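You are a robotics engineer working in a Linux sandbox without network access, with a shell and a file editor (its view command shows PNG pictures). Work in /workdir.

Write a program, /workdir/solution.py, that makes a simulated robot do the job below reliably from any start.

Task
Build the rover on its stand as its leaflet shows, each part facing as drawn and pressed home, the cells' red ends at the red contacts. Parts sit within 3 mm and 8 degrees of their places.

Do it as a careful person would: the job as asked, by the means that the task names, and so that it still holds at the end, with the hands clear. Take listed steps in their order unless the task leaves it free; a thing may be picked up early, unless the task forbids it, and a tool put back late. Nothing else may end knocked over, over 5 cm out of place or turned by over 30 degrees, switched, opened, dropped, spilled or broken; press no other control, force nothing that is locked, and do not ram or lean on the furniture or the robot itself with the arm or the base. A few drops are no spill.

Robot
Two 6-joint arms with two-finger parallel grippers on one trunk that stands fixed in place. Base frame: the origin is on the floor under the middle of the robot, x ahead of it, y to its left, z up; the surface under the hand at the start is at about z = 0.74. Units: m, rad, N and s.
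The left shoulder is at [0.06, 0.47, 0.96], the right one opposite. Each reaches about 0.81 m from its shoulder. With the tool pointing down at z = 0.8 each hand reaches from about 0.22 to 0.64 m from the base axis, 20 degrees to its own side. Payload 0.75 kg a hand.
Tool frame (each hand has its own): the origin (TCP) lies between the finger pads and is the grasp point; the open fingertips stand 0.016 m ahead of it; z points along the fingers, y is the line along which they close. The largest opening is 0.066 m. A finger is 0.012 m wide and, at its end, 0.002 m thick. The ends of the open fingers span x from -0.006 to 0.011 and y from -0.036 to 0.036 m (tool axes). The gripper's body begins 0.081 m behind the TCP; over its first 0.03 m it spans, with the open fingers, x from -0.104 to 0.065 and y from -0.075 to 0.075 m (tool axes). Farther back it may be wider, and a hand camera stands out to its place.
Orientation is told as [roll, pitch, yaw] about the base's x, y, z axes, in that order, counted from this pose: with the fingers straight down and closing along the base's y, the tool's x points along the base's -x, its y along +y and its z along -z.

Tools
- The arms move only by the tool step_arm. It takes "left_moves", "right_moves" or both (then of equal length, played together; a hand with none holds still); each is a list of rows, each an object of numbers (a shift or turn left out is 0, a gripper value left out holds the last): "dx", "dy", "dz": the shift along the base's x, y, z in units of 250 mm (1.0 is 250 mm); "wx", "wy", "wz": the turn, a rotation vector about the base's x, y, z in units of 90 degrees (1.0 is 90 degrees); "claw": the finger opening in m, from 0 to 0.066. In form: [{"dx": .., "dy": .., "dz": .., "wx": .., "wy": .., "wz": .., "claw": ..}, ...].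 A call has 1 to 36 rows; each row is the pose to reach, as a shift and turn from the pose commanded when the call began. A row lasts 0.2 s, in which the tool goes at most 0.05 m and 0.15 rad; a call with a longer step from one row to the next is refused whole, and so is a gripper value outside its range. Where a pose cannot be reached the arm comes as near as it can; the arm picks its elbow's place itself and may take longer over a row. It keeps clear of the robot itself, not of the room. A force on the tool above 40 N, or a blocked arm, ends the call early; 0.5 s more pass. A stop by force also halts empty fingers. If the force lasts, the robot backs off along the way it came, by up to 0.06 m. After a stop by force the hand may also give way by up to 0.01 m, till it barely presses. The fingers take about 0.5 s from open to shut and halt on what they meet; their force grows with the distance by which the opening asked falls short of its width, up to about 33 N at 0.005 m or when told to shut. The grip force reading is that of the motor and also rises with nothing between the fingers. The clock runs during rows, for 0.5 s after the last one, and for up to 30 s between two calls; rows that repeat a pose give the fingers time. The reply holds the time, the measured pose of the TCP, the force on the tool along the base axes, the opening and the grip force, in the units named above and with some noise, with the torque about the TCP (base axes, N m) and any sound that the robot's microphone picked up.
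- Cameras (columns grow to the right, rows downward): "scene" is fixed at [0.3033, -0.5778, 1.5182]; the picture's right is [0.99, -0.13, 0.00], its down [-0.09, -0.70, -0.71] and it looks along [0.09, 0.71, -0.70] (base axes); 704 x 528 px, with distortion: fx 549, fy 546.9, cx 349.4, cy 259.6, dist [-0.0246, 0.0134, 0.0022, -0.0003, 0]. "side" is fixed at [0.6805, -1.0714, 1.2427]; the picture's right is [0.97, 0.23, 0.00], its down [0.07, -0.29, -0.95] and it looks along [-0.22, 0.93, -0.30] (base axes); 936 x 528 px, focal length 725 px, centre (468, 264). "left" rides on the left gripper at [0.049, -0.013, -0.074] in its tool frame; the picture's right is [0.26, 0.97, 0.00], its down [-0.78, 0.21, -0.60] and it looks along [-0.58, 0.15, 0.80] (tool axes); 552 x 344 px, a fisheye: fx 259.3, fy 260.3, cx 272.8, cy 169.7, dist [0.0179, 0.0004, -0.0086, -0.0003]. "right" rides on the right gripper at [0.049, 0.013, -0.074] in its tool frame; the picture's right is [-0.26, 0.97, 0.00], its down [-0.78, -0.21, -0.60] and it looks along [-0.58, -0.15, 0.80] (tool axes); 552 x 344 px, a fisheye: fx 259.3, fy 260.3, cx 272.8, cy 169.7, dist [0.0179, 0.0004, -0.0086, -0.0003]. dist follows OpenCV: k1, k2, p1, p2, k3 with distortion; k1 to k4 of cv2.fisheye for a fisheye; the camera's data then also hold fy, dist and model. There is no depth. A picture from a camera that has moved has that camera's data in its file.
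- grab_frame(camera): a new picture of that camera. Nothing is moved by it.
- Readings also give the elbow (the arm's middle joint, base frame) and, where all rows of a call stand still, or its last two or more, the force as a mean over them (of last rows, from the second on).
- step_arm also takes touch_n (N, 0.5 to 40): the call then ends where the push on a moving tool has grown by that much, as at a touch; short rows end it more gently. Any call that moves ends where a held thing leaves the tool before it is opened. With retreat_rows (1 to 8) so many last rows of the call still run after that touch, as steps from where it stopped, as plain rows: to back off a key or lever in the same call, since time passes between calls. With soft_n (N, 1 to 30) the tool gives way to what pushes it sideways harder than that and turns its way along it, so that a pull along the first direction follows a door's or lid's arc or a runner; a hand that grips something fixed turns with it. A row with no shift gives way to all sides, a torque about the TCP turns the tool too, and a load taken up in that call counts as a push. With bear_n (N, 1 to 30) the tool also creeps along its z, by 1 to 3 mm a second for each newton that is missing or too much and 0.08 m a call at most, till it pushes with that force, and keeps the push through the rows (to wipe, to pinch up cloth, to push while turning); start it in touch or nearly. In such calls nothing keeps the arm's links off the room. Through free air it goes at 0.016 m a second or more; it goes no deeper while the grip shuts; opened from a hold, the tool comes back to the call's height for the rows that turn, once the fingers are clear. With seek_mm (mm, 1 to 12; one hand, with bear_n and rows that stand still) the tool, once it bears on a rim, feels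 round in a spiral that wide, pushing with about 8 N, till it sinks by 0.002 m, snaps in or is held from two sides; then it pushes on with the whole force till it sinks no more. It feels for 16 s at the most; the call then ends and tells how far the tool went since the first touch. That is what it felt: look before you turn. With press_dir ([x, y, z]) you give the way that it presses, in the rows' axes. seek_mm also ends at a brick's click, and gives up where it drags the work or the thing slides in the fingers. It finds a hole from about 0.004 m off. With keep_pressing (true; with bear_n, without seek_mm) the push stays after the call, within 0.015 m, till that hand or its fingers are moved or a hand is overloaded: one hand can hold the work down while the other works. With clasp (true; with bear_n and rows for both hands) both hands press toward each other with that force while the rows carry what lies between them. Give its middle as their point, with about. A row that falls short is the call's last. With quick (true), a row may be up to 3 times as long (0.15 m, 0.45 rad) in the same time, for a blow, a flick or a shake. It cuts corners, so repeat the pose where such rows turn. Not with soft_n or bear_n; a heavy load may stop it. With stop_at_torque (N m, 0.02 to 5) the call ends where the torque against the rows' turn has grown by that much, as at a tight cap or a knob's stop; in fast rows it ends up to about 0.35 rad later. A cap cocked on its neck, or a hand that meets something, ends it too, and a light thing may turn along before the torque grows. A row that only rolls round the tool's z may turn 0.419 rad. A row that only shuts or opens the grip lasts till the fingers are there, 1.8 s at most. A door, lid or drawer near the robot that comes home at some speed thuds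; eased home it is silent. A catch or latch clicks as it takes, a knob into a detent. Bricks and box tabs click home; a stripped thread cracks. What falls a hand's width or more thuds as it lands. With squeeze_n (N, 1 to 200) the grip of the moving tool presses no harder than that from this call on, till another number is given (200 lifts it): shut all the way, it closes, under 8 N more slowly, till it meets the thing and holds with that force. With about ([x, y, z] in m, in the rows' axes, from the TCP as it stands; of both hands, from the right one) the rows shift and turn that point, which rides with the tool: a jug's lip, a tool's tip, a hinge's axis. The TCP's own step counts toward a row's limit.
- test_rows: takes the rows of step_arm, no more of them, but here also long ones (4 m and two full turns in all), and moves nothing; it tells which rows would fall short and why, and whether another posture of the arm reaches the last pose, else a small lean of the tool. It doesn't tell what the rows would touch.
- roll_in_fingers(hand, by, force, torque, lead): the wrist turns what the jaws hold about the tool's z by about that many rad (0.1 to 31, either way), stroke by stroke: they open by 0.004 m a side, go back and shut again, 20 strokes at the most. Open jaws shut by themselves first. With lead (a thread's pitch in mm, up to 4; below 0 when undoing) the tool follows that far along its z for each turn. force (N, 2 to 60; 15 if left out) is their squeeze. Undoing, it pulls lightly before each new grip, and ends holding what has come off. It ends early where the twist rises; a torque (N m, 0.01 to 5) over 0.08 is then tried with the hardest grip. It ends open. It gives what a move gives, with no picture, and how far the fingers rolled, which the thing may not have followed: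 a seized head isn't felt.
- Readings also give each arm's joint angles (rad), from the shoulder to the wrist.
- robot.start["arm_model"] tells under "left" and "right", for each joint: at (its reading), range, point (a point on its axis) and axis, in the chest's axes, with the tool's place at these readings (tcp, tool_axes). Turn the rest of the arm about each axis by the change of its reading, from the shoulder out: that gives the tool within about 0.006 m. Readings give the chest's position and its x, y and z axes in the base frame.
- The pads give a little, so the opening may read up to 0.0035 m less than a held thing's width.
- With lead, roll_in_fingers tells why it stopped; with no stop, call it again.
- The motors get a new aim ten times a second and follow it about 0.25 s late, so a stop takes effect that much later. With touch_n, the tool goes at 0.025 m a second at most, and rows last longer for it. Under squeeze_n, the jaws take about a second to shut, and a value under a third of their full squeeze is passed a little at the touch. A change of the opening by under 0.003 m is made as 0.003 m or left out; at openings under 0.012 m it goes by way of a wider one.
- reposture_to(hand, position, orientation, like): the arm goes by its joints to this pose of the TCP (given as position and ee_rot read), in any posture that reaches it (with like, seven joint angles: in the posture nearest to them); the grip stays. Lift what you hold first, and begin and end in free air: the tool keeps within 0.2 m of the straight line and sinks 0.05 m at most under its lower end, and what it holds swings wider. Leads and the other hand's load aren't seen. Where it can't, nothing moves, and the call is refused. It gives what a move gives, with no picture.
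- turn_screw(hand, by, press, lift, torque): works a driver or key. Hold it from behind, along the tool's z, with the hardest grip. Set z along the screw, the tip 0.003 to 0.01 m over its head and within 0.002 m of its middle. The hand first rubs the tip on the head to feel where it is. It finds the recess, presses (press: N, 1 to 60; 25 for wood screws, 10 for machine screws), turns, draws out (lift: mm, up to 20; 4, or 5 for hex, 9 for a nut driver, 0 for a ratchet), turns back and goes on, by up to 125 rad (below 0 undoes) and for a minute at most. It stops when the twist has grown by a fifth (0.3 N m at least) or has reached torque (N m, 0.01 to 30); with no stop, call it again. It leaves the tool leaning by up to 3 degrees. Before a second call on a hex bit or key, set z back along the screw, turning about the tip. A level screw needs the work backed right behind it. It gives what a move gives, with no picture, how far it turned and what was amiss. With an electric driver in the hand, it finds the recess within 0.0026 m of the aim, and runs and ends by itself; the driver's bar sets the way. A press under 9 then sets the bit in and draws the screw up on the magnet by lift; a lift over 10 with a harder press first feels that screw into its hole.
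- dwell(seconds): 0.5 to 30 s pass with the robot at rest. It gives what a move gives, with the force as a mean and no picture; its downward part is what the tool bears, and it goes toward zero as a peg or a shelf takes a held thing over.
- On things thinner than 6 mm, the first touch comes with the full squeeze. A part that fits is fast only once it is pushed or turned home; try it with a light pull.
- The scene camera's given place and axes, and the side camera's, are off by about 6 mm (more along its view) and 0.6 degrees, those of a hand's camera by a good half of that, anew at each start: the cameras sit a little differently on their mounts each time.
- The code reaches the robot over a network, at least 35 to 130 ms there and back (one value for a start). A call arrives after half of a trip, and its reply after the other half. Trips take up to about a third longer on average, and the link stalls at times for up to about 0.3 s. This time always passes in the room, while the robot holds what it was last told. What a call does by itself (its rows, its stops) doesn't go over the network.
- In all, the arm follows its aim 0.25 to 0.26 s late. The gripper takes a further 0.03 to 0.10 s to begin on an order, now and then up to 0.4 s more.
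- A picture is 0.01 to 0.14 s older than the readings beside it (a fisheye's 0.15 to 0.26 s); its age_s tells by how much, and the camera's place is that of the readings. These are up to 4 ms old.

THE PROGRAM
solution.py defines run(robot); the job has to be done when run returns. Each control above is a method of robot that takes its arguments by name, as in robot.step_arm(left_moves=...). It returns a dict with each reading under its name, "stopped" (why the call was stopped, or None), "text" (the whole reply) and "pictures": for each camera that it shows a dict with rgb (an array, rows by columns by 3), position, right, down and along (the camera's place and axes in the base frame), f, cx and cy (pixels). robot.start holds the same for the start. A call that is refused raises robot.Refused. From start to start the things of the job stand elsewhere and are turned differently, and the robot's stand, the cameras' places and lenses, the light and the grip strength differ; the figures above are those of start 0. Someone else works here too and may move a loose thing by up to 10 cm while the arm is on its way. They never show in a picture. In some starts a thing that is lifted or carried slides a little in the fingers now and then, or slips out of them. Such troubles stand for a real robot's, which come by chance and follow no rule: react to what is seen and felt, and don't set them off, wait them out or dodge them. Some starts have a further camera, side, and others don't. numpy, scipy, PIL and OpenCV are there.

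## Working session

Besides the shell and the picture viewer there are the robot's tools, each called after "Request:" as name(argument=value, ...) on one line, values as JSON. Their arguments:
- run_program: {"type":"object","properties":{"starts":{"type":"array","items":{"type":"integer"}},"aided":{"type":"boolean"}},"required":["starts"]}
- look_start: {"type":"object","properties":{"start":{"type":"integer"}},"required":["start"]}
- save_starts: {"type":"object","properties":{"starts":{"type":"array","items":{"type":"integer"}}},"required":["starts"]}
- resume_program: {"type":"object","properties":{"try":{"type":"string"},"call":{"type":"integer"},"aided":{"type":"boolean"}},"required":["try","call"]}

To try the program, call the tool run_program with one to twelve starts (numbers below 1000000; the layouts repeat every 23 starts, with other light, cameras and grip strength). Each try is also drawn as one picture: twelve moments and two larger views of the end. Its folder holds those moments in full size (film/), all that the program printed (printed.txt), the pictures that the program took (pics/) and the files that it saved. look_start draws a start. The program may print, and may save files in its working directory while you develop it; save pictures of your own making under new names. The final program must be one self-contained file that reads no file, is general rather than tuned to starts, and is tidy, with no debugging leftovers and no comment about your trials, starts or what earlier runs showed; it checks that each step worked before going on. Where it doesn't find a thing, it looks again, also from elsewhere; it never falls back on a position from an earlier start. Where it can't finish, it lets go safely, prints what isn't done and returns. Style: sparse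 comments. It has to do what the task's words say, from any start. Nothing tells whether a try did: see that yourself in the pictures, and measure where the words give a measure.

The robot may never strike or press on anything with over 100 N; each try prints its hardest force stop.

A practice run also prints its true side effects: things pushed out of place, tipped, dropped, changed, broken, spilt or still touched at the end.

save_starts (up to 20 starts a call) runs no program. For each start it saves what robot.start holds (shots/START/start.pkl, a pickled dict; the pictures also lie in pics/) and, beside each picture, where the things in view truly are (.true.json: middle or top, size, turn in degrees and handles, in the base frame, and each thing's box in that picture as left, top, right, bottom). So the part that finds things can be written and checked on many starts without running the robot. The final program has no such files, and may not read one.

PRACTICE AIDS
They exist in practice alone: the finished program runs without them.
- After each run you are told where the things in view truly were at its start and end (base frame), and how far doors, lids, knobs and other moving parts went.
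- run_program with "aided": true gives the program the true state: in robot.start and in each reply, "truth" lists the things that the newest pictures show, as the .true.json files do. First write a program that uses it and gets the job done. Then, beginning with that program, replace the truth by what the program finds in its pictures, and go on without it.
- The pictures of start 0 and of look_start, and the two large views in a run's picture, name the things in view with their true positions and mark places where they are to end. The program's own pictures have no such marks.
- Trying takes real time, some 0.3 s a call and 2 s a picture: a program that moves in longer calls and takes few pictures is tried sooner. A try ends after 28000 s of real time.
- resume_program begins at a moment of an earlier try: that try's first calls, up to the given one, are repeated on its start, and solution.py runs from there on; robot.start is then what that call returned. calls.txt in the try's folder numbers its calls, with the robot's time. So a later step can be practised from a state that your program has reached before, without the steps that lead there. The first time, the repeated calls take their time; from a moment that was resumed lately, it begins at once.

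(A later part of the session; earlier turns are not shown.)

```bash
cd /workdir; cat src/f_bench.py; cat mkresume.py; cat t_dev.py
```

```text
# ---------------------------------------------------------------- the bench

CHASSIS, FIXTURES, BENCH = Shape(chassis()), Shape(fixtures(), 2), Shape(bench(), 20)
LEAFLET, LEAFLET_FOOT, LEAFLET_LEAN = Shape(leaflet(), 5), Shape(leaflet_foot(), 10), pose(R=rot(30.5 * DEG * EY))
NEXT_STATION, PALM = Shape(next_station(), 100), Shape(palm(), 100)
STATION = [(CHASSIS, pose()), (FIXTURES, pose()), (BENCH, pose())]
MAT, TABLE = np.array([(-216, -452), (312, 433)]), np.array([(-216, -560), (400, 433)])
JOLT = np.diag([5, 0.5, 2, 0.5 * DEG, 2 * DEG, 0.5 * DEG]) ** 2
looks_of = functools.cache(Looks)


@functools.cache
def finger_shape(gap, colour="blind"):
    return Shape(fingers(gap, colour), 1 if colour == "black" else 10)


def supporter(shape, clues, edge_share=1.0):
    """A function that scores poses of a shape by the mean support of several pictures."""
    def score(Ts, spread):
        total = 0
        for clue in clues:
            faces, edges = clue.scores(looks_of(shape), Ts, spread)
            total = total + faces + edge_share * edges
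        return total / len(clues)
    return score


def overhang(points):
    """How far points are beyond those from which a dropped part would stay on the table."""
    return np.maximum(TABLE[0, 0] - points[..., 0], points[..., 1] - TABLE[1, 1]) + 75 + 0.4 * points[..., 2]


def find_station(picture):
    """How well the chassis shows, the station's pose in the base frame, and the picture posed in the station's."""
    picture = picture.posed(shifted(picture.T, (-450, 0, -740)), [(BENCH, pose())])
    score = supporter(CHASSIS, [Clues(picture, np.zeros(3), 600)])
    Ts = np.array([pose((x, y, 0), rot(EZ * yaw * DEG)) for x in range(-120, 121, 15)
                   for y in range(-300, 301, 15) for yaw in (-15, 0, 15)])
    Ts = Ts[np.argsort(-score(Ts, 16))[:6]]
    Ts, scores = anneal(score, Ts, CHASSIS.middle, np.outer([12, 8, 5, 3, 2], (1, 1, 0.3)), np.outer([6, 4, 2, 1, 1], EZ))
    T = fit_edges(CHASSIS, Ts[0], [(picture, [])], belief(10, (0.6, 0.6, 3)), (4, 3, 2), gap=2)[0]
    eye, seen = picture.T[:3, 3], apply(T, 57 * EZ)
    seen = eye + (seen - eye) * (eye[2] - 57) / (eye[2] - seen[2])
    return scores[0], pose(seen + (450, 0, 683), rot(EZ * rotvec(T)[2])), picture.posed(inv(T) @ picture.T, STATION)


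class Bench:
    """The two arms and what is known of the things around them."""

    def __init__(self, robot, parts):
        self.link = Link(robot)
        self.arms = [Arm(self.link, name) for name in ("left", "right")]
        self.parts, self.scene_camera, self.margin, self.leeway = parts, None, 45, 0.0
        self.easel = [(LEAFLET, pose((170, y, 0)) @ LEAFLET_LEAN) for y in (-200, 200)]
        self.rover, self.walls = pose(), [(NEXT_STATION, pose())]

    def other(self, arm):
        return self.arms[1 - self.arms.index(arm)]

    def remoteness(self, spots):
        return np.min([length((spots - arm.chain.shoulder)[..., :2]) for arm in self.arms], 0)

    def bodies(self, *but):
        return [(CHASSIS, self.rover)] + STATION[1:] + self.easel + [
            (part.shape, part.T) for part in self.parts if part.T is not None and not part.holder and part not in but]

    def obstacles(self, *but):
        return self.bodies(*but) + self.walls

    def hands(self, *but):
        """The hands and what they hold, as bodies."""
        found = []
        for arm in self.arms:
            tool = arm.tool
            if arm not in but:
                found += [(finger_shape(round(arm.gap) or -2), tool), (PALM, tool)]
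            if arm.load and arm.load not in but:
                found.append((arm.load.shape, tool @ arm.load.grip))
        return found

    # ------------------------------------------------------------ moving

    def bulk(self, arm, q, gap=None):
        """Spheres that fill an arm's hand, forearm and load at many joint readings."""
        Ts = arm.chain.forward(q + arm.calibration.offsets)
        error = between(arm.chain.forward(q[0] + arm.calibration.offsets), arm.calibration.predict(q[0])[0])
        Ts[:, :3, 3] += error[:3]
        groups = [hand_at(Ts, arm.gap if gap is None else gap, arm.side), arm.limb(q)]
        if arm.load:
            points = apply(arm.load.grip, arm.load.skin)
            groups.append((points @ Ts[:, :3, :3].transpose(0, 2, 1) + Ts[:, None, :3, 3], np.ones(len(points))))
        return np.concatenate([c for c, _ in groups], 1), np.concatenate([r for _, r in groups])

    def room(self, arm, q, gap=None):
        """Clearance from the bench, the things on it and the other arm."""
        centres, radii = self.bulk(arm, q, gap)
        other = self.other(arm)
        theirs, sizes = self.bulk(other, other.q[None])
        return np.min([clearance(self.obstacles(), centres, radii, self.margin + 5), arm.pedestal_room(q) - 8,
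                       sphere_gap(centres, radii, theirs[0], sizes)], 0)

    def route(self, arm, goal, gap=None):
        """Joint waypoints that keep clear of everything, or None."""
        begin = arm.q
        ends = [self.room(arm, q[None], gap)[0] for q in (begin, goal)]
        lifts = [np.array([0, -a, b, 0, 0, 0]) for a, b in ((0, 0), (0.12, 0.04), (0.25, 0.15), (0.45, 0.4))]
        routes = [[begin, begin + a, goal + b, goal] for a in lifts for b in lifts]
        rises = [q + np.clip(arm.turns(q, np.r_[40 * EZ, 0, 0, 0], PAD), -0.3, 0.3) for q in (begin, goal)]
        routes += [[begin, rises[0], rises[0] + a, end + b, end, goal] for a in lifts[:3] for b in lifts[:3] for end in (goal, rises[1])]
        routes.sort(key=lambda r: np.abs(np.diff(r, axis=0)).sum())
        for _ in range(120):
            a, b = (lifts[RANDOM.integers(4)] + RANDOM.normal(size=6) * (0.1, 0.05, 0.15, 0.1, 0.15, 0) for _ in "ab")
            middle = (begin + goal) / 2
            middle[:3] += RANDOM.random() * (arm.home[:3] - middle[:3]) + lifts[RANDOM.integers(4)][:3]
            routes.append([begin, begin + a * RANDOM.random(), middle, goal + b * RANDOM.random(), goal])
        best, fallback = -self.margin, None
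        for route in routes:
            q = np.vstack([np.linspace(a, b, int((np.abs(b - a) * (40, 40, 30, 15, 15, 8)).max()) + 2) for a, b in zip(route, route[1:])])
            inner = np.array(route[1:-1])
            if (inner[:, 4] < min(0.2, begin[4])).any() or (inner[:, 2] < min(0.5, begin[2], goal[2])).any() or not within_range(inner):
                continue
            tips = arm.chain.forward(q + arm.calibration.offsets)[:, :3, 3]
            way = np.r_[0, np.cumsum(length(np.diff(tips, axis=0)))]
            room = self.room(arm, q, gap)
            short = (room - np.minimum(self.margin, np.minimum(ends[0] + 0.2 * way, ends[1] + 0.2 * (way[-1] - way)) - 2)).min()
            if arm.load:
                risk = overhang(tips)
                short = min(short, -0.03 * (risk.max() - max(risk[0], risk[-1], 0) - 15))
            if short >= 0:
                return route[1:]
            if short > best and room.min() >= min(6, min(ends) - 1):
                best, fallback = short, route[1:]
        return fallback

    def travel(self, arm, goal, claw=None, pace=1.0):
        route = self.route(arm, goal, claw)
        if route is None:
            raise Trouble("no free way for the arm")
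        if not arm.follow(route, pace, claw):
            raise Trouble("the arm was stopped on its way")

    @staticmethod
    def berth(arm):
        """Where an arm waits: off to its side, or with a load, over the mat."""
        if arm.load:
            return arm.joints(pose((-90, -310 * arm.side, 170), TOOL_DOWN))
        return np.r_[arm.home[:3], 0, arm.home[4], np.clip(arm.q[5], -1.5, 1.5)]

    def parked(self, arm):
        return np.abs(arm.q - self.berth(arm))[:3].max() < 0.15

    def park(self, arm):
        if not self.parked(arm):
            self.travel(arm, self.berth(arm))

    # ------------------------------------------------------------ seeing

    def viewpoints(self, arm, marks, distance, elevation=60, unlike=(), but=(), avoid=None):
        """Joint readings from which the hand's camera has some spots in view, with their costs, best first."""
        marks, directions = np.atleast_2d(marks).astype(float), sphere_points(260)
        target, directions = marks.mean(0), directions[directions[:, 2] > 0.25]
        bodies = self.bodies(*but) + self.hands(arm, *but)
        hidden = np.mean([cast(bodies, mark, directions)[0] < distance for mark in marks], 0)
        cost = 2 * np.abs(np.arcsin(directions[:, 2]) - elevation * DEG) + 6 * hidden
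        for eye in unlike:
            cost += 4 * (directions @ unit(eye - target)) ** 6
        sight = swing((-0.36, -0.1 * arm.side, 1), EZ)
        R = np.array([swing(EZ, -d) for d in directions])[:, None] @ about(2, np.arange(16) * np.pi / 8) @ sight
        found = []
        for stretch in (1, 1.25, 1.6):
            Ts = poses((target + directions * distance * stretch)[:, None] - R @ arm.mount[:3, 3], R)
            q, strain = arm.strain(Ts)
            total = cost[:, None] + strain + 5 * (stretch - 1) + 0.5 * np.abs(q - arm.q).max(-1)
            found.append(np.c_[total.ravel(), q.reshape(-1, 6)])
        found = np.vstack(found)
        found = found[np.argsort(found[:, 0])[:np.isfinite(found[:, 0]).sum()]]
        for k in range(0, len(found), 200):
            some = found[k:k + 200]
            if avoid:
                some = some[sphere_gap(*self.bulk(arm, some[:, 1:], 66), *avoid) > 45]
            if len(some) > 3:
                some = some[self.room(arm, some[:, 1:], None if arm.load else 66) > 0.7 * self.margin]
            if len(some) > 3:
                return some[:, 1:], some[:, 0]
        return [], [np.inf]

    def go_to_view(self, arm, marks, distance, **wishes):
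        for q in self.viewpoints(arm, marks, distance, **wishes)[0][:12:3]:
            route = self.route(arm, q, None if arm.load else 66)
            if route and arm.follow(route, claw=None if arm.load else 66):
                return
        raise Trouble("no place to look from")

    def posed(self, arm, picture, q, *but):
        if arm.grey is not None:
            picture.grey = arm.grey
        tool = arm.calibration.predict(q)[0]
        picture.hands = self.hands(arm, *but) + [(finger_shape(round(arm.gap) or -2), tool)]
        picture = picture.posed(tool @ arm.mount, self.bodies(*but) + picture.hands)
        arm.grey = picture.grey
        return picture

    def look(self, arm, *but):
        """A picture from a hand; where it shows the chassis, it also teaches the arm where it is."""
        picture, q = self.link.picture(arm.name), arm.q
        picture.sighted = self.sight_chassis(arm, self.posed(arm, picture, q), q)
        return self.posed(arm, picture, q, *but)

    def sight_chassis(self, arm, picture, q):
        tool, covariance = arm.calibration.predict(q)
        if np.linalg.norm(picture.T[:3, 3] - CHASSIS.middle) > 450:
            return False
        M = lever(self.rover[:3, 3] - tool[:3, 3])
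        covariance = M @ covariance @ M.T
        doubt, T = np.sqrt(np.trace(covariance[:3, :3])), self.rover
        views = [(picture, [body for body in picture.bodies if body[0] is not CHASSIS])]
        score = supporter(CHASSIS, [Clues(picture.posed(picture.T, [(BENCH, pose())] + picture.hands), CHASSIS.middle, 200)])
        if doubt > 6:
            Ts = np.array([nudged(T, step) for step in RANDOM.multivariate_normal(np.zeros(6), 1.5 * covariance, 600)])
            Ts = Ts[np.argsort(-score(Ts, 16))[:6]]
            T = anneal(score, Ts, CHASSIS.middle, (10, 8, 6, 4, 3, 2, 2, 1), (4, 3, 3, 2, 2, 1.5, 1, 1), 40)[0][0]
        fit = fit_edges(CHASSIS, T, views, np.linalg.inv(2 * covariance), (8, 5, 3, 2) if doubt > 2.5 else (4, 2), self.rover, 4)
        if doubt < 4:
            fit = self.track_chassis(fit, views, score, covariance)
        T, info, (outline,) = fit
        dbg_sight(arm, self, T, outline, doubt)
        if outline.weights.sum() < 60 or outline.weights.mean() < 0.25:
            return False
        arm.calibration.add(q, self.rover @ inv(T) @ tool, M.T @ (info / 4) @ M)
        return True

    def track_chassis(self, fit, views, score, covariance):
        """Notes where the chassis has slid or tipped on its stand, if that explains a picture far better than this fit."""
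        Ts = np.array([nudged(self.rover, np.array([x, 0, z, 0, tilt * DEG, 0]))
                       for x in range(-24, 25, 2) for z, tilt in ((0, 0), (3, 2.5), (3, -2.5), (-3, 2.5), (-3, -2.5))])
        rival = fit_edges(CHASSIS, Ts[score(Ts, 3).argmax()], views, np.linalg.inv(2 * covariance + 4 * JOLT), (8, 5, 3, 2), self.rover, 4)
        T, info, (outline,) = rival
        step, scatter = between(self.rover, T), covariance + np.linalg.inv(info / 4 + belief(50, 20))
        pull = np.linalg.solve(scatter + JOLT, step)
        surprise, edges = step @ (np.linalg.solve(scatter, step) - pull), outline.weights
        dbg_jolt(self, fit, rival, surprise, JOLT @ pull)
        if surprise < 20 or edges.mean() < 0.3 or edges.sum() < max(100, 1.1 * fit[2][0].weights.sum()):
            return fit
        T = nudged(self.rover, JOLT @ pull)
        self.rover = T if length(rotvec(T)) > DEG else pose(T[0, 3] * EX)
        dbg("slid", ang(between(pose(), self.rover)))
        for part in self.parts:
            if part.seat:
                part.T = self.rover @ part.seat.T
        return rival

    def overview(self):
        picture = self.link.picture("scene")
        picture.hands = self.hands()
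        return picture.posed(self.scene_camera, self.bodies() + picture.hands)

    # ------------------------------------------------------------ getting ready

    def set_up(self):
        """Finds the station and the easel and calibrates both arms; gives the pictures taken."""
        found = []
        for turn in (0, 0.6, -0.6):
            for arm in self.arms:
                arm.follow([arm.home + (turn, 0, 0, 0, 0, 0)], claw=66)
            found.append(find_station(self.link.picture("scene")))
            dbg("station", turn, found[-1][0], found[-1][1][:3, 3])
            if found[-1][0] > 0.45:
                break
        score, origin, scene = max(found, key=lambda station: station[0])
        if score < 0.1:
            raise Trouble("the chassis isn't in sight")
        self.scene_camera = scene.T
        self.walls.append((Shape([box("blind", (PEDESTAL[0] - 300, 0), (300, 620), (600, PEDESTAL[1]))], 100), inv(origin)))
        for arm in self.arms:
            arm.set_origin(origin)
        pictures = [scene]
        for arm in self.arms:
            pictures += self.calibrate(arm)
            self.park(arm)
        self.find_easel(pictures)
        self.margin = 20
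        return pictures

    def calibrate(self, arm):
        shots = []
        for x, distance, elevation in ((0, 250, 60), (-40, 220, 45), (30, 220, 60), (-30, 210, 75)):
            self.go_to_view(arm, (x, 0, 95), distance - 35, elevation=elevation, unlike=[p.T[:3, 3] for p, _ in shots])
            shots.append((self.posed(arm, self.link.picture(arm.name), arm.q), arm.q))
        self.fit_mount(arm, [picture for picture, _ in shots])
        waiting = shots
        for _ in range(2):
            waiting = [(picture, q) for picture, q in waiting if not self.sight_chassis(arm, self.posed(arm, picture, q), q)]
        if len(waiting) > 2:
            raise Trouble(f"the {arm.name} hand can't make out the chassis")
        return [self.posed(arm, picture, q) for picture, q in shots]

    @staticmethod
    def fit_mount(arm, pictures):
        """Finds how the camera sits on the hand from the outline of the fingers."""
        views = [(picture.posed(arm.mount, []), []) for picture in pictures]
        T = fit_edges(finger_shape(66, "black"), pose(), views, belief(3, 0.3), (30, 16, 8, 4, 2), gap=4, rim=True)[0]
        arm.mount = inv(T) @ arm.mount

    def find_easel(self, pictures):
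        known = STATION + [(Shape(back_wall(), 500), pose())]
        score = supporter(LEAFLET, [Clues(picture.posed(picture.T, known), np.array([300.0, 0, 130]), 700) for picture in pictures], 2.0)
        Ts = np.array([[pose((x, y, 0), rot(EZ * yaw * DEG)) @ LEAFLET_LEAN for x in range(150, 351, 20) for yaw in range(-18, 19, 6)]
                       for y in range(-250, 251, 25)])
        Ts = np.array([row[score(row, 30).argmax()] for row in Ts])
        for sizes, count in (((20, 14, 10), 10), ((12, 10, 8), 5), ((8, 6, 5, 4, 3), 3)):
            # The leaflet's long edges fit wherever it stands along them, so that is tried out anew each time.
            Ts = np.concatenate([Ts, [Ts[0] @ pose(y * EY) for y in range(-150, 151, 10)]])
            Ts = Ts[np.argsort(-score(Ts, sizes[0]))[:count]]
            Ts = anneal(score, Ts, np.zeros(3), np.outer(sizes, (1, 1, 0)), np.outer(sizes, EZ) / 4)[0]
        self.easel = [(LEAFLET, Ts[0]), (LEAFLET_FOOT, Ts[0] @ inv(LEAFLET_LEAN))]
# mkresume.py RUN CALL body.py : solution.py that rebuilds the bench as it was after that call and runs experiment(b)
import sys,base64; sys.path.insert(0,'/workdir')
from V import *
import build
run,c,body=sys.argv[1],int(sys.argv[2]),sys.argv[3]; L=Log(run)
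n=sum(1 for k,r in L.calls[:c] if r is None)-1; steps=[r for k,r in L.calls[:c] if r is not None]
e={k:v for k,v in L.pics[n].items() if k not in('jpg','truth','data')}; s0=start(L.n%23)
S=dict(e=e,arms=L.D['arms'],aims=L.D['aims'][len(steps)],first={k:s0[k] for k in ('arm_model','chest position','chest axes')},last=steps[-1])
tail='''
import base64
STATE = pickle.loads(base64.b64decode(%r))
def _run(robot):
    robot.start = {**STATE["first"], **STATE["last"], **robot.start}; e = STATE["e"]
    b = Builder(robot, [Part(x.name) for x in SEATS]); b.margin = 20; b.easel = list(zip((LEAFLET, LEAFLET_FOOT), e["easel"])); b.rover = e["rover"]; b.scene_camera = e["scene"]
    for k, (a, d) in enumerate(zip(b.arms, STATE["arms"])):
        a.chain = Chain(2 * k - 1, d["shoulder"], d["heading"]); c = a.calibration = Calibration(a.chain); S = d["sightings"]; c.add(*S[0]); c.sightings = list(S[:-1]); c.add(*S[-1]); c.add(*c.sightings.pop()); a.mount = d["mount"]; a.aim = STATE["aims"][k]
    a = b.arms[0]; R = rot(-a.chain.heading * EZ); origin = pose(a.motors.shoulder - R @ a.chain.shoulder, R)
    b.walls.append((Shape([box("blind", (PEDESTAL[0] - 300, 0), (300, 620), (600, PEDESTAL[1]))], 100), inv(origin)))
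    for p, s, (n, T, h, grip, seated) in zip(b.parts, SEATS, e["parts"]):
        p.T, p.grip, p.seat = T, grip, s if seated else None
        if h: p.holder = b.arms[h == "right"]; p.holder.load = p; p.width = p.holder.gap + 1; p.likeness = 1
    experiment(b)
''' % base64.b64encode(pickle.dumps(S))
s=build.source()+'\n\n'+open('t_dev.py').read().replace('r["t"] > 3600','r["t"] > 6000')+tail+open(body).read()
open('solution.py','w').write(s); compile(s,'solution.py','exec'); print(len(s))
import pickle, time, re, traceback, os, resource
np.set_printoptions(precision=1, suppress=True, linewidth=250)
DEV = dict(b=None, lines=[], pics=[], matches=[], calls=[], shots=[], truth={}, failed=[])
def ang(step): return np.array(step) * [1, 1, 1, 57.3, 57.3, 57.3]
def extra(r):
    return " | ".join(l for l in r["text"].split("\n") if not re.match(r"(t|left_[a-z_ ]+|right_[a-z_ ]+|chest [a-z]+|.* joints allow a turn.*|stops so far):", l))[:300]
def dbg(*a):
    b = DEV["b"]
    if a[0] == "after": a += ("rss", resource.getrusage(0).ru_maxrss // 1000)
    line = "%4.0f c%d p%d " % (b.link.reply["t"], len(DEV["calls"]), len(DEV["pics"]) - 1) + " ".join(str(x) for x in a)
    open("dbg.txt", "a").write(line + "\n")
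def dbg_match(part, T, found, pictures, outlines, score):
    ims = []
    for picture, outline in zip(pictures, outlines):
        X = apply(found, part.shape.middle); c = picture.project(X)[0]; r = 1.25 * part.shape.radius * picture.focal[0] / length(X - picture.T[:3, 3]) + 12; k = 260 / (2 * r)
        M = np.array([[k, 0, 130 - k * c[0]], [0, k, 130 - k * c[1]]]); im = cv2.warpAffine((255 * (picture.rgb / 255.) ** .65).astype(np.uint8), M, (260, 260), flags=cv2.INTER_CUBIC)
        for uv, a in list(zip(outline.pixels @ M[:, :2].T + M[:, 2], outline.weights)): cv2.circle(im, tuple((uv * 16).astype(int)), 10, (0, 255, 0) if a > .4 else (255, 0, 255), -1, cv2.LINE_AA, 4)
        text = "p%d %s %.2f w%.2f" % (len(DEV["pics"]) - 1, part.name, score, outline.weights.mean() if len(outline.weights) else 0)
        cv2.putText(im, text, (3, 14), 0, .42, (0, 0, 0), 3); cv2.putText(im, text, (3, 14), 0, .42, (255, 255, 0), 1); ims.append(im)
    os.makedirs("m", exist_ok=True); cv2.imwrite("m/%03d_%03d.jpg" % (len(DEV["pics"]) - 1, len(DEV["matches"])), np.hstack(ims)[..., ::-1])
    DEV["matches"].append(dict(pic=len(DEV["pics"]) - 1, name=part.name, prior=T, found=found, score=score, cam=[p.T for p in pictures], grey=[p.grey for p in pictures], w=[o.weights.mean() if len(o.weights) else 0 for o in outlines]))
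def dbg_after(b, arm, part, seat, like):
    pictures = [p for p in (b.look(hand, part) for hand in b.arms) if p.sighted]
    if pictures:
        seen, score = b.match(part, part.T, pictures, 2, 3); goal = b.place(seat, pose())
        dbg("after", part.name, bool(part.seat), len(pictures), "%.2f" % score, apply(seen, part.kind.tip) - apply(goal, part.kind.tip), "%.1f" % (part.kind.gap(seen, goal)[1] / DEG), "w", np.array(DEV["matches"][-1]["w"]) * 10)
class TimeUp(Exception): pass
_fill = Builder.fill
def _go_on(self, seat):
    try: _fill(self, seat)
    except Trouble as trouble:
        dbg("GAVE UP", seat.name, trouble); DEV["failed"].append(seat.name); self.finish()
        spare = [p for p in self.parts if p.name == seat.name and not p.seat]
        part = min(spare, key=lambda p: -1 if p.holder else np.inf if p.T is None else length(p.middle - seat.T[:3, 3])); part.seat = seat
        if part.holder: part.holder.grip(66); part.holder.load = part.holder = None; part.T = None
        if part.T is None: part.T = pose((0, 0, -500))
        if seat.name == "computer": raise
Builder.fill = _go_on
def dbg_step(arm, left, aside, turn, way):
    b = DEV["b"]
    open("steps.txt", "a").write("%4.0f c%d %s left %.1f aside %s turn %s push %.1f F %s lag %s\n" % (b.link.reply["t"], len(DEV["calls"]), arm.name, left, aside, turn * 57.3, arm.push(way), arm.force, arm.lag * 1e3))
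def dbg_sight(arm, b, T, outline, doubt):
    open("sight.txt", "a").write("%4.0f p%d %s doubt %.1f jolted 0 step %s n %.0f w %.2f\n" % (b.link.reply["t"], len(DEV["pics"]) - 1, arm.name, doubt, ang(between(b.rover, T)), outline.weights.sum(), outline.weights.mean() if len(outline.weights) else 0))
def dbg_jolt(b, fit, rival, surprise, step):
    if surprise > 12 and rival[2][0].weights.sum() > 80: dbg("  jolt? %.0f n %.0f %.0f" % (surprise, fit[2][0].weights.sum(), rival[2][0].weights.sum()), ang(step))
class Spy:
    def __init__(s, robot): s.r, s.start, s.Refused = robot, robot.start, robot.Refused
    def step_arm(s, **k):
        r = s.r.step_arm(**k); DEV["calls"].append((k, {a: v for a, v in r.items() if a not in ("pictures", "truth")})); DEV["shots"].append([a.aim for a in DEV["b"].arms])
        if r["t"] > 3600: raise TimeUp()
        if r["stopped"] or re.search("heard|reach|crack|clear|short", extra(r)): dbg("  ~", r["stopped"], extra(r))
        return r
    def grab_frame(s, camera):
        r = s.r.grab_frame(camera=camera); b = DEV["b"]; DEV["calls"].append((camera, None)); d = r["pictures"][camera]
        DEV["pics"].append(dict(cam=camera, data={k: v for k, v in d.items() if k != "rgb"}, jpg=cv2.imencode(".png", d["rgb"])[1], truth=r.get("truth"), q=[a.q for a in b.arms], gap=[a.gap for a in b.arms], tool=[a.tool for a in b.arms],
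                                mount=[a.mount for a in b.arms], scene=b.scene_camera, rover=b.rover, easel=[T for _, T in b.easel], parts=[(p.name, p.T, p.holder and p.holder.name, p.grip, bool(p.seat)) for p in b.parts]))
        return r
_run, _init = run, Bench.__init__
def _spy_init(self, robot, parts):
    DEV["b"] = self; _init(self, robot, parts)
Bench.__init__ = _spy_init
def run(robot):
    t0 = time.process_time()
    try: _run(Spy(robot))
    except Exception: print(traceback.format_exc()[-900:])
    b = DEV["b"]
    print("t %.0f cpu %.0f pics %d calls %d seated %d" % (b.link.reply["t"], time.process_time() - t0, len(DEV["pics"]), len(DEV["calls"]), sum(isinstance(p.seat, Seat) for p in b.parts)), DEV["failed"], "rss", resource.getrusage(0).ru_maxrss // 1000)
    pickle.dump(dict(aims=DEV["shots"], pics=DEV["pics"], matches=DEV["matches"], calls=DEV["calls"], arms=[dict(mount=a.mount, shoulder=a.chain.shoulder, heading=a.chain.heading, sightings=a.calibration.sightings) for a in b.arms]), open("log.pkl", "wb"))
```

```bash
cd /workdir; cat src/e_arm.py; grep -n "def touches" -A45 src/i_plan.py; tmp/s.sh 029_start148 '.' 140 | sed -n 1,75p
```

```text
# ---------------------------------------------------------------- arms

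# Per joint: rad per N m of weight and of push, and the lag that friction causes without a load.
SAG = np.array([0, 2.6, 2.4, 10, 7, 15]) / 1000
GIVE = np.array([14, 3.4, 2.7, 11, 7, 20]) / 1000
PLAY = np.array([1.2, 3.5, 3, 2.3, 3.3, 2.5]) / 1000
BIG = np.array([False, True, True, False, False, False])
LEAST_BEND, MOST_LAG = 0.4, 0.12
PEDESTAL = np.array([170.0, 830.0])


def gravity_torque(chain, q):
    upper, fore, _, R, elbow, wrist = chain.links(q)
    J, tcp, torque = chain.jacobian(q), wrist + R[:, 2] * HAND_LENGTH, np.zeros(6)
    for mass, at, joints in ((0.8, chain.shoulder + upper @ (20, 0, 206), 2), (0.75, elbow + fore[:, 2] * 190, 3),
                             (0.12, wrist + R[:, 2] * 45, 5), (0.6, tcp + R @ (-24, 0, -90), 6)):
        weight = -9.81e-3 * mass * EZ
        torque[:joints] += (np.r_[weight, np.cross(at - tcp, weight)] @ J)[:joints]
    return torque


class Calibration:
    """Where the fingers truly are at given joint readings, learnt from pictures of the chassis."""

    LOCAL = np.array([0.04, 0.06, 0.06, 0.15, 0.15, 0.2]) * DEG
    SPAN = np.array([0.25, 0.25, 0.3, 0.5, 0.5, 0.7])
    PROBES = RANDOM.uniform((-0.4, 0.6, 0.45, -1.3, 0.5, -3), (1.2, 1.2, 1.3, 1.3, 1.9, 3), (50, 6))

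    def __init__(self, chain):
        self.chain, self.offsets, self.drift, self.sightings = chain, np.zeros(6), np.zeros((16, 3)), []

    def features(self, q):
        """The nudges that each source of error, at its usual size, gives the tool."""
        q = q + self.offsets
        upper, fore, _, R, _, wrist = self.chain.links(q)
        J, torque, nothing = self.chain.jacobian(q), gravity_torque(self.chain, q), np.zeros((3, 2))
        reach = wrist + R[:, 2] * HAND_LENGTH - self.chain.shoulder
        return np.hstack([
            J * np.array([1, 1.5, 2, 3, 3, 3]) * DEG,
            np.r_[np.diag([12.0, 12, 3]), np.zeros((3, 3))],
            np.array([np.r_[np.cross(e, reach), e] for e in (EX, EY)]).T * 0.3 * DEG,
            np.r_[np.c_[upper[:, 2], fore[:, 2]], nothing] * 2,
            np.r_[R, np.zeros((3, 3))] * 2,
            np.r_[nothing, R[:, :2]] * 0.5 * DEG,
            (J * torque)[:, 1:] * np.array([0.2, 0.5, 2, 2, 5]) * DEG,
            (J * np.tanh(torque / (1, 1, 1, 0.05, 0.05, 0.01)))[:, 3:] * 0.5 * DEG]), J * self.LOCAL

    def kinship(self, a, b):
        return np.exp(-0.5 * (((a[:, None] - b) / self.SPAN) ** 2).sum(2)).repeat(6, 0).repeat(6, 1)

    def add(self, q, T, info):
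        self.sightings = self.sightings[:12] + self.sightings[12:][-70:] + [(q, T, info)]
        self.qs = np.array([q for q, _, _ in self.sightings])
        for again in (True, False):
            F, local = (np.vstack(x) for x in zip(*map(self.features, self.qs)))
            covariance = F @ F.T + local @ local.T * self.kinship(self.qs, self.qs)
            errors = []
            for k, (q, T, info) in enumerate(self.sightings):
                rows = slice(6 * k, 6 * k + 6)
                covariance[rows, rows] += (np.linalg.inv(info + belief(50, 20)) + np.linalg.inv(belief(0.2, 0.08))
                                           + 0.3 * local[rows] @ local[rows].T)
                errors.append(between(self.chain.forward(q + self.offsets), T) + self.chain.jacobian(q + self.offsets) @ self.offsets)
            self.F, self.local, self.inverse = F, local, np.linalg.inv(covariance)
            self.weights = self.inverse @ np.concatenate(errors)
            if again:
                self.offsets = (F.T @ self.weights)[:6] * np.array([1, 1.5, 2, 3, 3, 3]) * DEG
        Ts = np.array([self.predict(q)[0] for q in self.PROBES])
        wrists = (self.chain.forward(self.PROBES + self.offsets) - Ts)[:, :3] @ (0, 0, -HAND_LENGTH, 1)
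        self.drift = np.linalg.lstsq(Ts.reshape(-1, 16), wrists, rcond=None)[0]

    def rough(self, Ts):
        """The chain's joint angles for many tool poses, and the distance from shoulder to wrist."""
        return self.chain.solve(poses(Ts[..., :3, 3] + Ts.reshape(*Ts.shape[:-2], 16) @ self.drift, Ts[..., :3, :3]))

    def predict(self, q):
        """The tool's pose and its covariance."""
        T, (F, local) = self.chain.forward(q + self.offsets), self.features(q)
        covariance = F @ F.T + 1.3 * local @ local.T
        if not self.sightings:
            return T, covariance
        shared = F @ self.F.T + local @ self.local.T * self.kinship(q[None], self.qs)
        step = shared @ self.weights - self.chain.jacobian(q + self.offsets) @ self.offsets
        return nudged(T, step), covariance - shared @ self.inverse @ shared.T


class Trouble(Exception):
    """A step didn't work."""


class Link:
    """The robot, its latest readings and the count of parts heard to snap home."""

    def __init__(self, robot):
        self.robot, self.reply, self.snaps = robot, robot.start, 0

    def listen(self, reply):
        sounds = "".join(line for line in reply.get("text", "").splitlines() if line.startswith("heard"))
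        self.snaps += ("snap" in sounds) - ("pop" in sounds)
        return reply

    def step(self, **arguments):
        self.reply = self.listen(self.robot.step_arm(**arguments))
        return self.reply

    def picture(self, camera):
        return Picture(self.listen(self.robot.grab_frame(camera=camera))["pictures"][camera])


class Arm:
    """q is the joint readings, aim the joint angles last commanded, tool the fingers' true pose."""

    def __init__(self, link, name):
        self.link, self.name, self.side = link, name, -1 if name == "left" else 1
        start = link.reply
        shoulder = np.array(start["chest position"]) + np.array(start["arm_model"][name]["point"][1]) @ np.array(start["chest axes"])
        self.motors = Chain(self.side, shoulder * 1000)
        self.mount = nominal_mount(self.side)
        self.aim, self.idle, self.drag = self.q - self.sag(self.q), self.force, self.torques
        self.grey, self.load, self.shunned = None, None, []
        self.home = self.motors.solve(pose((300, -480 * self.side, 1010), TOOL_DOWN))[0]
        self.set_origin(pose())

    def set_origin(self, T):
        self.chain = Chain(self.side, apply(inv(T), self.motors.shoulder), -rotvec(T)[2])
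        self.calibration = Calibration(self.chain)

    def reading(self, name):
        return np.array(self.link.reply[f"{self.name}_{name}"])

    @property
    def q(self):
        R = Rotation.from_euler("xyz", self.reading("ee_rot")).as_matrix() @ TOOL_DOWN
        return self.motors.solve(pose(self.reading("position") * 1000, R))[0]

    @property
    def gap(self):
        return float(self.reading("finger_gap")) * 1000

    @property
    def force(self):
        return self.reading("ft_force")

    @property
    def torques(self):
        """What the motors give beyond the arm's weight."""
        J = self.motors.jacobian(self.q)
        return -(self.force @ J[:3] / 1000 + self.reading("torque") @ J[3:])

    @property
    def tool(self):
        return self.calibration.predict(self.q)[0]

    @property
    def lag(self):
        return self.aim + self.sag(self.q) - self.q

    def sag(self, q):
        return SAG * gravity_torque(self.motors, q)

    def play(self, q):
        return PLAY + 0.58 * BIG * np.abs(self.sag(q))

    def tare(self):
        """Takes the present readings for friction alone."""
        self.idle, self.drag = self.force, self.torques

    def push(self, way):
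        return (self.idle - self.force) @ way

    def jacobian(self, q, point):
        q = q + self.calibration.offsets
        return lever(self.chain.forward(q)[:3, :3] @ point) @ self.chain.jacobian(q)

    def turns(self, q, step, point, free=PLAY > 0):
        """Changes of the free joints that come nearest to nudging a point of the tool, with the elbow kept bent."""
        weights, change = np.array([1, 1, 1, 30, 30, 30.0]), np.zeros(6)
        J = weights[:, None] * self.jacobian(q, point)
        change[free] = np.linalg.lstsq(J[:, free], weights * step, rcond=None)[0]
        if change[2] < min(LEAST_BEND - q[2], 0):
            change, free = np.eye(6)[2] * min(LEAST_BEND - q[2], 0), free & (np.arange(6) != 2)
            change[free] = np.linalg.lstsq(J[:, free], weights * step - J @ change, rcond=None)[0]
        return change

    def joints(self, T):
        """Joint readings for a tool pose; at the end of its reach the tool leans instead."""
        q = self.calibration.rough(T)[0] - self.calibration.offsets
        q += max(LEAST_BEND - q[2], 0) * np.array([0, -0.5, 1, 0, 0, 0])
        for _ in range(4):
            change = self.turns(q, between(self.calibration.predict(q)[0] @ pose(PAD), T @ pose(PAD)), PAD)
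            q += change * min(1, 0.1 / (np.abs(change).max() + 1e-9))
        return q

    def reaches(self, T):
        q = self.joints(T)
        return apart(self.calibration.predict(q)[0], T)[1] < 2 * DEG and within_range(q)

    def pedestal_room(self, q):
        """Room between the hand and the robot's own stand, as the robot reckons it."""
        Ts, (centres, radii, _) = self.motors.forward(q), hand_spheres(self.side)
        outside = centres[radii > 20] @ np.swapaxes(Ts[..., :3:2, :3], -1, -2) + Ts[..., None, :3:2, 3] - PEDESTAL
        return (length(outside.clip(0)) - radii[radii > 20]).min(-1)

    def strain(self, Ts):
        """Rough joint readings for many tool poses, and how awkward each is; inf where out of reach."""
        true, reach = self.calibration.rough(Ts)
        q = true - self.calibration.offsets
        room = np.minimum(q - JOINT_RANGE[:, 0], JOINT_RANGE[:, 1] - q)
        room[..., 2] = np.minimum(room[..., 2], np.minimum(q[..., 2], true[..., 2]) - 0.46)
        room[..., 3] -= 0.5
        room[..., 4] = np.minimum(room[..., 4], q[..., 4] - 0.2)
        cost = np.maximum(1 - room / (0.2, 0.1, 0.4, 0.6, 0.3, 0.3), 0) ** 2 @ (1, 1, 2, 1, 1, 1)
        ok = (room.min(-1) > 0.04) & (reach > 280)
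        ok[ok] = self.pedestal_room(q[ok]) > 18
        return q, np.where(ok, cost, np.inf)

    def limb(self, q):
        """Spheres along the forearm."""
        *_, elbow, wrist = self.chain.links(q + self.calibration.offsets)
        return elbow[..., None, :] + (wrist - elbow)[..., None, :] * np.linspace(0, 0.8, 5)[:, None], np.full(5, 50.0)

    # ------------------------------------------------------------ free moves

    def send(self, aims, claw=None, **options):
        """Commands joint angles row by row; False if that was cut short."""
        fine = []
        for a, b in zip([self.aim, *aims], aims):
            pieces = int(max(np.array(apart(*self.motors.forward([a, b]))) / (47, 0.143))) + 1
            fine += list(np.linspace(a, b, pieces + 1)[1:])
        while fine:
            count = 20 if len(fine) > 22 else len(fine)
            start, rows = self.motors.forward(self.aim), []
            for aim in self.motors.forward(fine[:count]):
                step = between(start, aim) / (250, 250, 250, np.pi / 2, np.pi / 2, np.pi / 2)
                rows.append(dict(zip(("dx", "dy", "dz", "wx", "wy", "wz"), step.tolist())))
                if claw is not None:
                    rows[-1]["claw"] = float(np.clip(claw, 0, 66)) / 1000
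            reply = self.link.step(**{f"{self.name}_moves": rows}, **options)
            if reply["stopped"] or "out of reach" in reply["text"]:
                self.aim = self.q
                return False
            self.aim, fine = fine[count - 1], fine[count:]
        return True

    def grip(self, claw, squeeze=200):
        self.send([self.aim] * 3, claw, squeeze_n=squeeze)

    def spaced(self, path, pace):
        """Joint angles for the rows along a path, eased at both ends."""
        fine = np.vstack([np.linspace(a, b, int(np.abs(b - a).max() / 0.02) + 2) for a, b in zip(path, path[1:])])
        Ts = self.motors.forward(fine)
        turn = np.linalg.norm(np.diff(Ts[:, :3, :3], axis=0), axis=(1, 2)) / np.sqrt(2)
        shift = np.linalg.norm(np.diff(Ts[:, :3, 3], axis=0), axis=1)
        way = np.r_[0, np.cumsum(np.max([shift / 45, turn / 0.14, np.abs(np.diff(fine, axis=0)).max(1) / 0.2], 0) / pace + 1e-9)]
        n = int(np.ceil(way[-1] + (1 if way[-1] > 1 else 0)))
        strides = np.r_[0.5, np.ones(n - 2), 0.5] if n > 1 else np.ones(1)
        marks = np.cumsum(strides) / strides.sum() * way[-1]
        return np.stack([np.interp(marks, way, column) for column in fine.T], 1)

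    def follow(self, path, pace=1.0, claw=None):
        """Runs through joint waypoints, allowing for sag and friction; False if that was cut short."""
        begin = anchor = self.q
        aims, sense = [], np.clip(self.lag / self.play(begin), -1, 1)
        for q in self.spaced([begin, *path], pace):
            moved = np.abs(q - anchor) > 0.001
            sense, anchor = np.where(moved, np.sign(q - anchor), sense), np.where(moved, q, anchor)
            aims.append(q - self.sag(q) + sense * self.play(q))
        if not self.send(aims + aims[-1:], claw):
            return False
        # A lag that friction can't explain means that the command isn't where it was thought to be.
        play, lag = self.play(self.q), self.lag
        likely = lag - 0.3 * (lag - sense * play) * (sense * (self.q - begin) > 0.05)
        self.aim = self.aim + np.clip(likely, -play - 0.006, play + 0.006) - lag
        self.tare()
        return True

    def glide(self, T, pace=0.5, claw=None):
        """Goes to a tool pose in a straight line."""
        now = self.tool
        step = between(now, T)
        count = int(np.linalg.norm(step[:3]) / 20) + 1
        return self.follow([self.joints(nudged(now, step * k / count)) for k in range(1, count + 1)], pace, claw)

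    # ------------------------------------------------------------ fine moves

    def shift(self, step, point):
        """Nudges a point of the tool; the big joints stick when they turn back, so they are spared small turns."""
        q, lag = self.q, self.lag
        change = self.turns(q, step, point)
        change = self.turns(q, step, point, ~(BIG & (change * lag < 0) & (np.abs(change) < 0.004)))
        change *= min(1, 0.03 / (np.abs(change).max() + 1e-9))
        sense = np.sign(change) * (np.abs(change) > 0.001)
        return self.inch(change + sense * np.maximum(0.7 * self.play(q) - sense * lag, 0))

    def inch(self, *changes):
        """Changes the aim; False after a stop, unless that was only for the lag which a firm push brings."""
        if self.send([self.aim + change for change in changes + changes[-1:]]):
            return True
        reason = self.link.reply["stopped"] or ""
        self.send([self.q - self.sag(self.q)] * 2)
        return "blocked" in reason

    def creep(self, T, point, way, short=0.0):
        """Steers a point of the tool along a way to its place at pose T, or to a touch; gives the distance left.

        Where it would get within the distance short of that place while off its line, it first corrects that."""
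        before, stride, waited = np.inf, 0, 0
        for _ in range(40):
            error = between(self.tool @ pose(point), T @ pose(point))
            left = error[:3] @ way
            aside = error[:3] - left * way
            stalled = before - left < 0.35 * stride and stride > 1
            if 1.2 < before - left < np.inf and left > short + 1:
                self.tare()
            dbg_step(self, left, aside, error[3:], way)
            if left < 0.5 or self.push(way) > (3.5 if stalled else 10) or length(self.force - self.idle) > 22:
                break
            stride = min(left, np.clip(left - short - 1, 2, 4))
            if left - stride < short < left - 0.3 and length(aside) > 0.7 and waited < 4:
                stride, waited = 0.3, waited + 1
            before = left
            if not self.shift(np.r_[(0.8 if left > short - 1.5 else 0.3) * aside + stride * way, 0.6 * error[3:]], point):
                break
        return left

    def bear(self, force, point, way, rub=0.0, aside=0.0):
        """Sets the motors to push along a way, and a little aside; a force of the size rub circles round that push."""
        J, across = self.jacobian(self.q, point)[:3] / 1000, swing(EZ, way)[:, :2].T
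        push, relief, lag = force * way + aside, across @ J[:, 0] @ across, self.lag[0]
        # The base joint counts as blocked beyond a certain lag, so a hard push leans to where it needs less of that joint.
        excess = push @ J[:, 0] - np.clip(push @ J[:, 0], -MOST_LAG / GIVE[0], MOST_LAG / GIVE[0])
        push -= unit(relief) * np.clip(excess / length(relief), -0.3 * force, 0.3 * force)
        change = GIVE * (push @ J + (force > 0) * BIG * self.drag - self.torques)
        angles = np.arange(12 if rub else 0) * 40 * DEG + RANDOM.uniform(0, 7)
        changes = np.vstack([0.65 * change, change, change + GIVE * (rub * np.c_[np.cos(angles), np.sin(angles)] @ across @ J), change])
        changes[:, 0] = np.clip(changes[:, 0], -MOST_LAG - lag, MOST_LAG - lag)
        return self.inch(*changes)

    def ease(self, point, way):
        for _ in range(3):
            if self.push(way) < 2.5:
                break
            self.bear(0, point, way)
54:def touches(arm, spots, costs, way, obstacles, avoid=None):
55-    """Tool poses that press the shut fingertips on one of the spots, the points that touch and the costs; best first."""
56-    R = np.array([swing(EZ, d) for d in sphere_points(400) if d @ way > 0.4])[:, None] @ about(2, np.arange(12) * np.pi / 6)
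57-    # Both fingers share the push: one alone, lying at a slant, digs in.
58-    R = np.tile(R[np.abs(R[..., 1] @ way) < 0.36], (len(spots), 1, 1))
59-    spots, costs = (np.repeat(x, len(R) // len(x), 0) for x in (spots, costs))
60-    tips = (1.8, 0, 16) + (4.9, 2.1, 0) * np.clip(6 * way @ R, -1, 1)
61-    Ts = poses(spots - (R @ tips[..., None])[..., 0], R)
62-    costs = costs + (np.arccos(np.clip(R[..., 2] @ way, -1, 1)) / (45 * DEG)) ** 2
63-    costs += hardship(arm, poses(Ts[:, :3, 3] - 3 * way, R), 0.0, 0, obstacles, [-30 * way, 25 * way])
64-    some = np.flatnonzero(np.isfinite(costs))
65-    if avoid and len(some):
66-        room = np.minimum(*(sphere_gap(*spheres, *avoid) for spheres in (hand_at(Ts[some], 0.0, arm.side), arm.limb(arm.strain(Ts[some])[0]))))
67-        costs[some] += 3 * tightness((room - 15) / 25 + 0.2)
68-    some = np.argsort(costs)[:np.isfinite(costs).sum()]
69-    return Ts[some], tips[some], costs[some]
70-
71-
72-def unsteadiness(helper, seat):
73-    """What it costs that the arm which is to hold the chassis down stands far from the rests."""
74-    return seat.overhangs * np.clip((length(RESTS - helper.chain.shoulder[:2]).min() - 690) / 5, 0, 7)
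75-
76-
77-class Plan:
78-    """What each grasp of a part costs each arm on the way to its goal, regrasps included.
79-
80-    The goal is one of several poses of the part; in this plain plan, any place on the mat."""
81-
82-    def __init__(self, bench, part):
83-        self.bench, self.part, self.kind, self.grasps, self.sweeps = bench, part, part.kind, part.kind.grasps, 0
84-        self.values = {arm: self.ending(arm, self.grasps.Ts, self.grasps.widths).min(1) for arm in bench.arms}
85-
86-    def ending(self, arm, Gs, widths, slack=0.0):
87-        """The cost of bringing the part to each of its goals with each grasp."""
88-        return np.minimum(lying_cost(self.kind, Gs, widths), RELAY)[:, None]
89-
90-    def things(self, *but):
91-        return [body for body in self.bench.obstacles(self.part, *but) if body[0] is not BENCH]
92-
93-    def worth(self, arm):
94-        return self.values[arm] + self.grasps.costs
95-
96-    def takers(self, arm, G, width):
97-        """Grasps with which the other arm could take the part over: costs, indices and poses in the part's frame."""
98-        taker, grasps, symmetries = self.bench.other(arm), self.grasps, self.kind.symmetries
99-        index = grasps.best(self.worth(taker), 600 // len(symmetries))
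 6 c3 p0 station 0 2.3751822758724863 [459.2 -21.9 740. ]
 74 c40 p17 identify computer [-160. 276. 5.] [1.6 0.9] 4
 74 c40 p17 identify bumper [-112. -160. 5.] [1.5 1.5] 4
 74 c40 p17 identify motor board [-148. 28. 5.] [1.1 1.1] 4
 74 c40 p17 identify range sensor [-100. -340. 15.] [1. 1.] 4
 74 c40 p17 identify range sensor [-108. -376. 5.] [0.9 0.8] 4
 74 c40 p17 identify range sensor [ -92. -304. 30.] [1. 0.6] 4
 74 c40 p17 identify fuse [ -96. -132. 5.] [1.8 1.8] 4
 74 c40 p17 identify heat sink [-180. 88. 5.] [1.2 1.2] 4
 74 c40 p17 identify lamp [ 48. -232. 15.] [0.9 0.9] 4
 74 c40 p17 identify lamp [152. -76. 5.] [1. 1.] 4
 74 c40 p17 identify lamp [ 308. -184. 15.] [0. 0.] 2
 74 c40 p17 identify lamp [ 48. -208. 30.] [0.5 0.4] 4
 74 c40 p17 identify lamp [ 48. -232. 15.] [0.9 0.9] 4
 74 c40 p17 identify lamp [ 308. -184. 15.] [0. 0.] 2
 74 c40 p17 identify lamp [ 48. -208. 30.] [0.7 0.7] 4
 74 c40 p17 identify scanner [ 184. -212. 5.] [1.4 1.4] 4
 74 c40 p17 identify mast [ 192. -364. 5.] [0.8 0.7] 4
 74 c40 p17 identify mast [ 216. -396. 5.] [0.9 0.8] 4
 74 c40 p17 identify mast [56. 56. 5.] [0.2 0.1] 4
 74 c40 p17 identify mast [96. 44. 5.] [0.2 0.2] 4
 74 c40 p17 identify mast [16. 52. 5.] [0.1 0. ] 4
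 74 c40 p17 identify mast [-24. 52. 5.] [-0. -0.] 4
 74 c40 p17 identify mast [252. 224. 5.] [0.2 0.1] 4
 74 c40 p17 identify mast [248. 184. 5.] [0.1 0.1] 4
 74 c40 p17 identify mast [244. 140. 5.] [0. 0.] 4
 74 c40 p17 identify mast [256. 264. 5.] [0.1 0. ] 4
 107 c44 p19 examine cell [1.5 1.5 1.4] [0.85] (1.39, 0.04)
 107 c44 p19 lies cell 196.0 0.6 0
 107 c44 p19 pick cell left cost 3.3 (0, 0) 18.0 [ 0.3 -0. -1. ] [-0.9 0. 12.5] sunk 0.2 
 121 c55 p20 closed cell [-1. 1.1] gap 16.8 of 18.0 33.0
 122 c57 p21 grip cell 1.51 gap 16.8 [ 0.2 0.3 0.1 -0.3 0.3 -0.8] 
 122 c57 p21 next cell left [('finish', 1.0)]
 126 c59 p22 grip cell 1.42 gap 16.8 [-0. -0.2 0.1 0.3 0.3 0.9] 
 132 c61 p22 eyes 171.776365093456 42.474652569132246
 132 c63 p24 watch cell 1.05 gap 16.8 [-0.3 0.2 0.2 0.4 0.9 -0.4] 
 132 c63 p24 peck cell 0
 140 c71 p24 ~ None heard: snap
 141 c71 p24 feel [ 0.3 1.6 -1.1] push 5.9 [ 0.7 -3.6 6.1]
 146 c75 p25 slid -0.7
 146 c77 p27 after cell True 2 1.17 [-0.1 -0.1 0.3] 1.4 w [7.4 6.2] rss 478
 156 c82 p29 examine cell [1.5 1.5 1.5] [0.83] (1.06, 0.04)
 156 c82 p29 lies cell 198.5 0.9 0
 156 c82 p29 pick cell left cost 2.8 (0, 0) 18.0 [1. 0. 0.] [-3.6 -0. 9. ] sunk 0.5 
 171 c93 p30 closed cell [-0.3 0.2] gap 16.8 of 18.0 32.9
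 173 c95 p31 grip cell 1.41 gap 16.8 [-1.9 0.1 0.2 0.7 3.1 0.1] 
 173 c95 p31 next cell left [('finish', 0.5)]
 176 c97 p32 grip cell 1.25 gap 16.8 [-0.1 -0.1 0.6 0.3 -1. -0.1] 
 182 c99 p32 eyes 277.4121751160851 95.16844435609497
 182 c101 p34 watch cell 0.94 gap 16.8 [ 1.5 0.2 -0.3 -3.6 -3.6 0.5] 
 185 c104 p36 watch cell 1.04 gap 16.8 [ 0.5 -0.3 -1.2 -0.2 1.7 -0.7] 
 185 c104 p36 peck cell 0
 196 c116 p36 ~ None heard: snap
 197 c116 p36 feel [ 1.3 -0.1 0.2] push 7.1 [ 1.8 -2.6 5.6]
 202 c120 p37 slid 1.4
 202 c122 p39 after cell True 2 0.99 [1.2 1.3 4.4] 2.0 w [6.5 6.3] rss 478
 214 c127 p41 examine fuse [2. 1.9 1.9] [] (3.35, 0.06)
 214 c127 p41 lies fuse 205.8 93.5 0
 214 c127 p41 pick fuse right cost 24.4 (24, 0) 20.0 [-1. 0. 0.] [ 3.6 -0. 10. ] sunk -1.4 
 229 c137 p42 closed fuse [ 1.7 -1.3] gap 23.1 of 20.0 9.9
 231 c139 p43 grip fuse 1.24 gap 23.0 [-0.2 -0.5 0.4 -3.3 -8.3 6.1] 
 231 c139 p43 aside fuse right [0.5] [-106.9 -94.1 2.5]
 239 c142 p44 grip fuse 1.60 gap 23.0 [ 1.6 0.2 0.3 -1.4 5.1 9. ] 
 242 c145 p44 ~ stopped in row 2 (right hand): the held thing left the tool; the commanded pose is now the measured one stopped in row 2 (ri
 247 c148 p44 !! the fuse sat askew in the fingers
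 249 c150 p45 slid 1.3
 252 c152 p46 examine fuse [2. 1.9 1.8] [1.26] (19.4, 0.81)
 252 c152 p46 lies fuse 192.9 101.5 0
 252 c152 p46 pick fuse right cost 17.1 (0, 0) 19.0 [1. 0. 0.] [-3.6 0. 15. ] sunk -3.4 
 270 c163 p47 closed fuse [ 1. -1.8] gap 17.9 of 19.0 32.7
 272 c165 p48 grip fuse 1.73 gap 17.9 [-0.6 -0.2 -1.7 -0.1 7.6 -0.5] 
 272 c165 p48 next fuse right [('finish', inf), ('set_down', 16.8)]
 277 c167 p49 grip fuse 1.89 gap 17.9 [ 0.4 -0. -0. -0.8 -2.9 0.2] 
 293 c178 p51 examine fuse [1.7 1.6 1.5] [1.05] (2.00, 0.08)
 293 c178 p51 lies fuse 233.9 111.6 0
```

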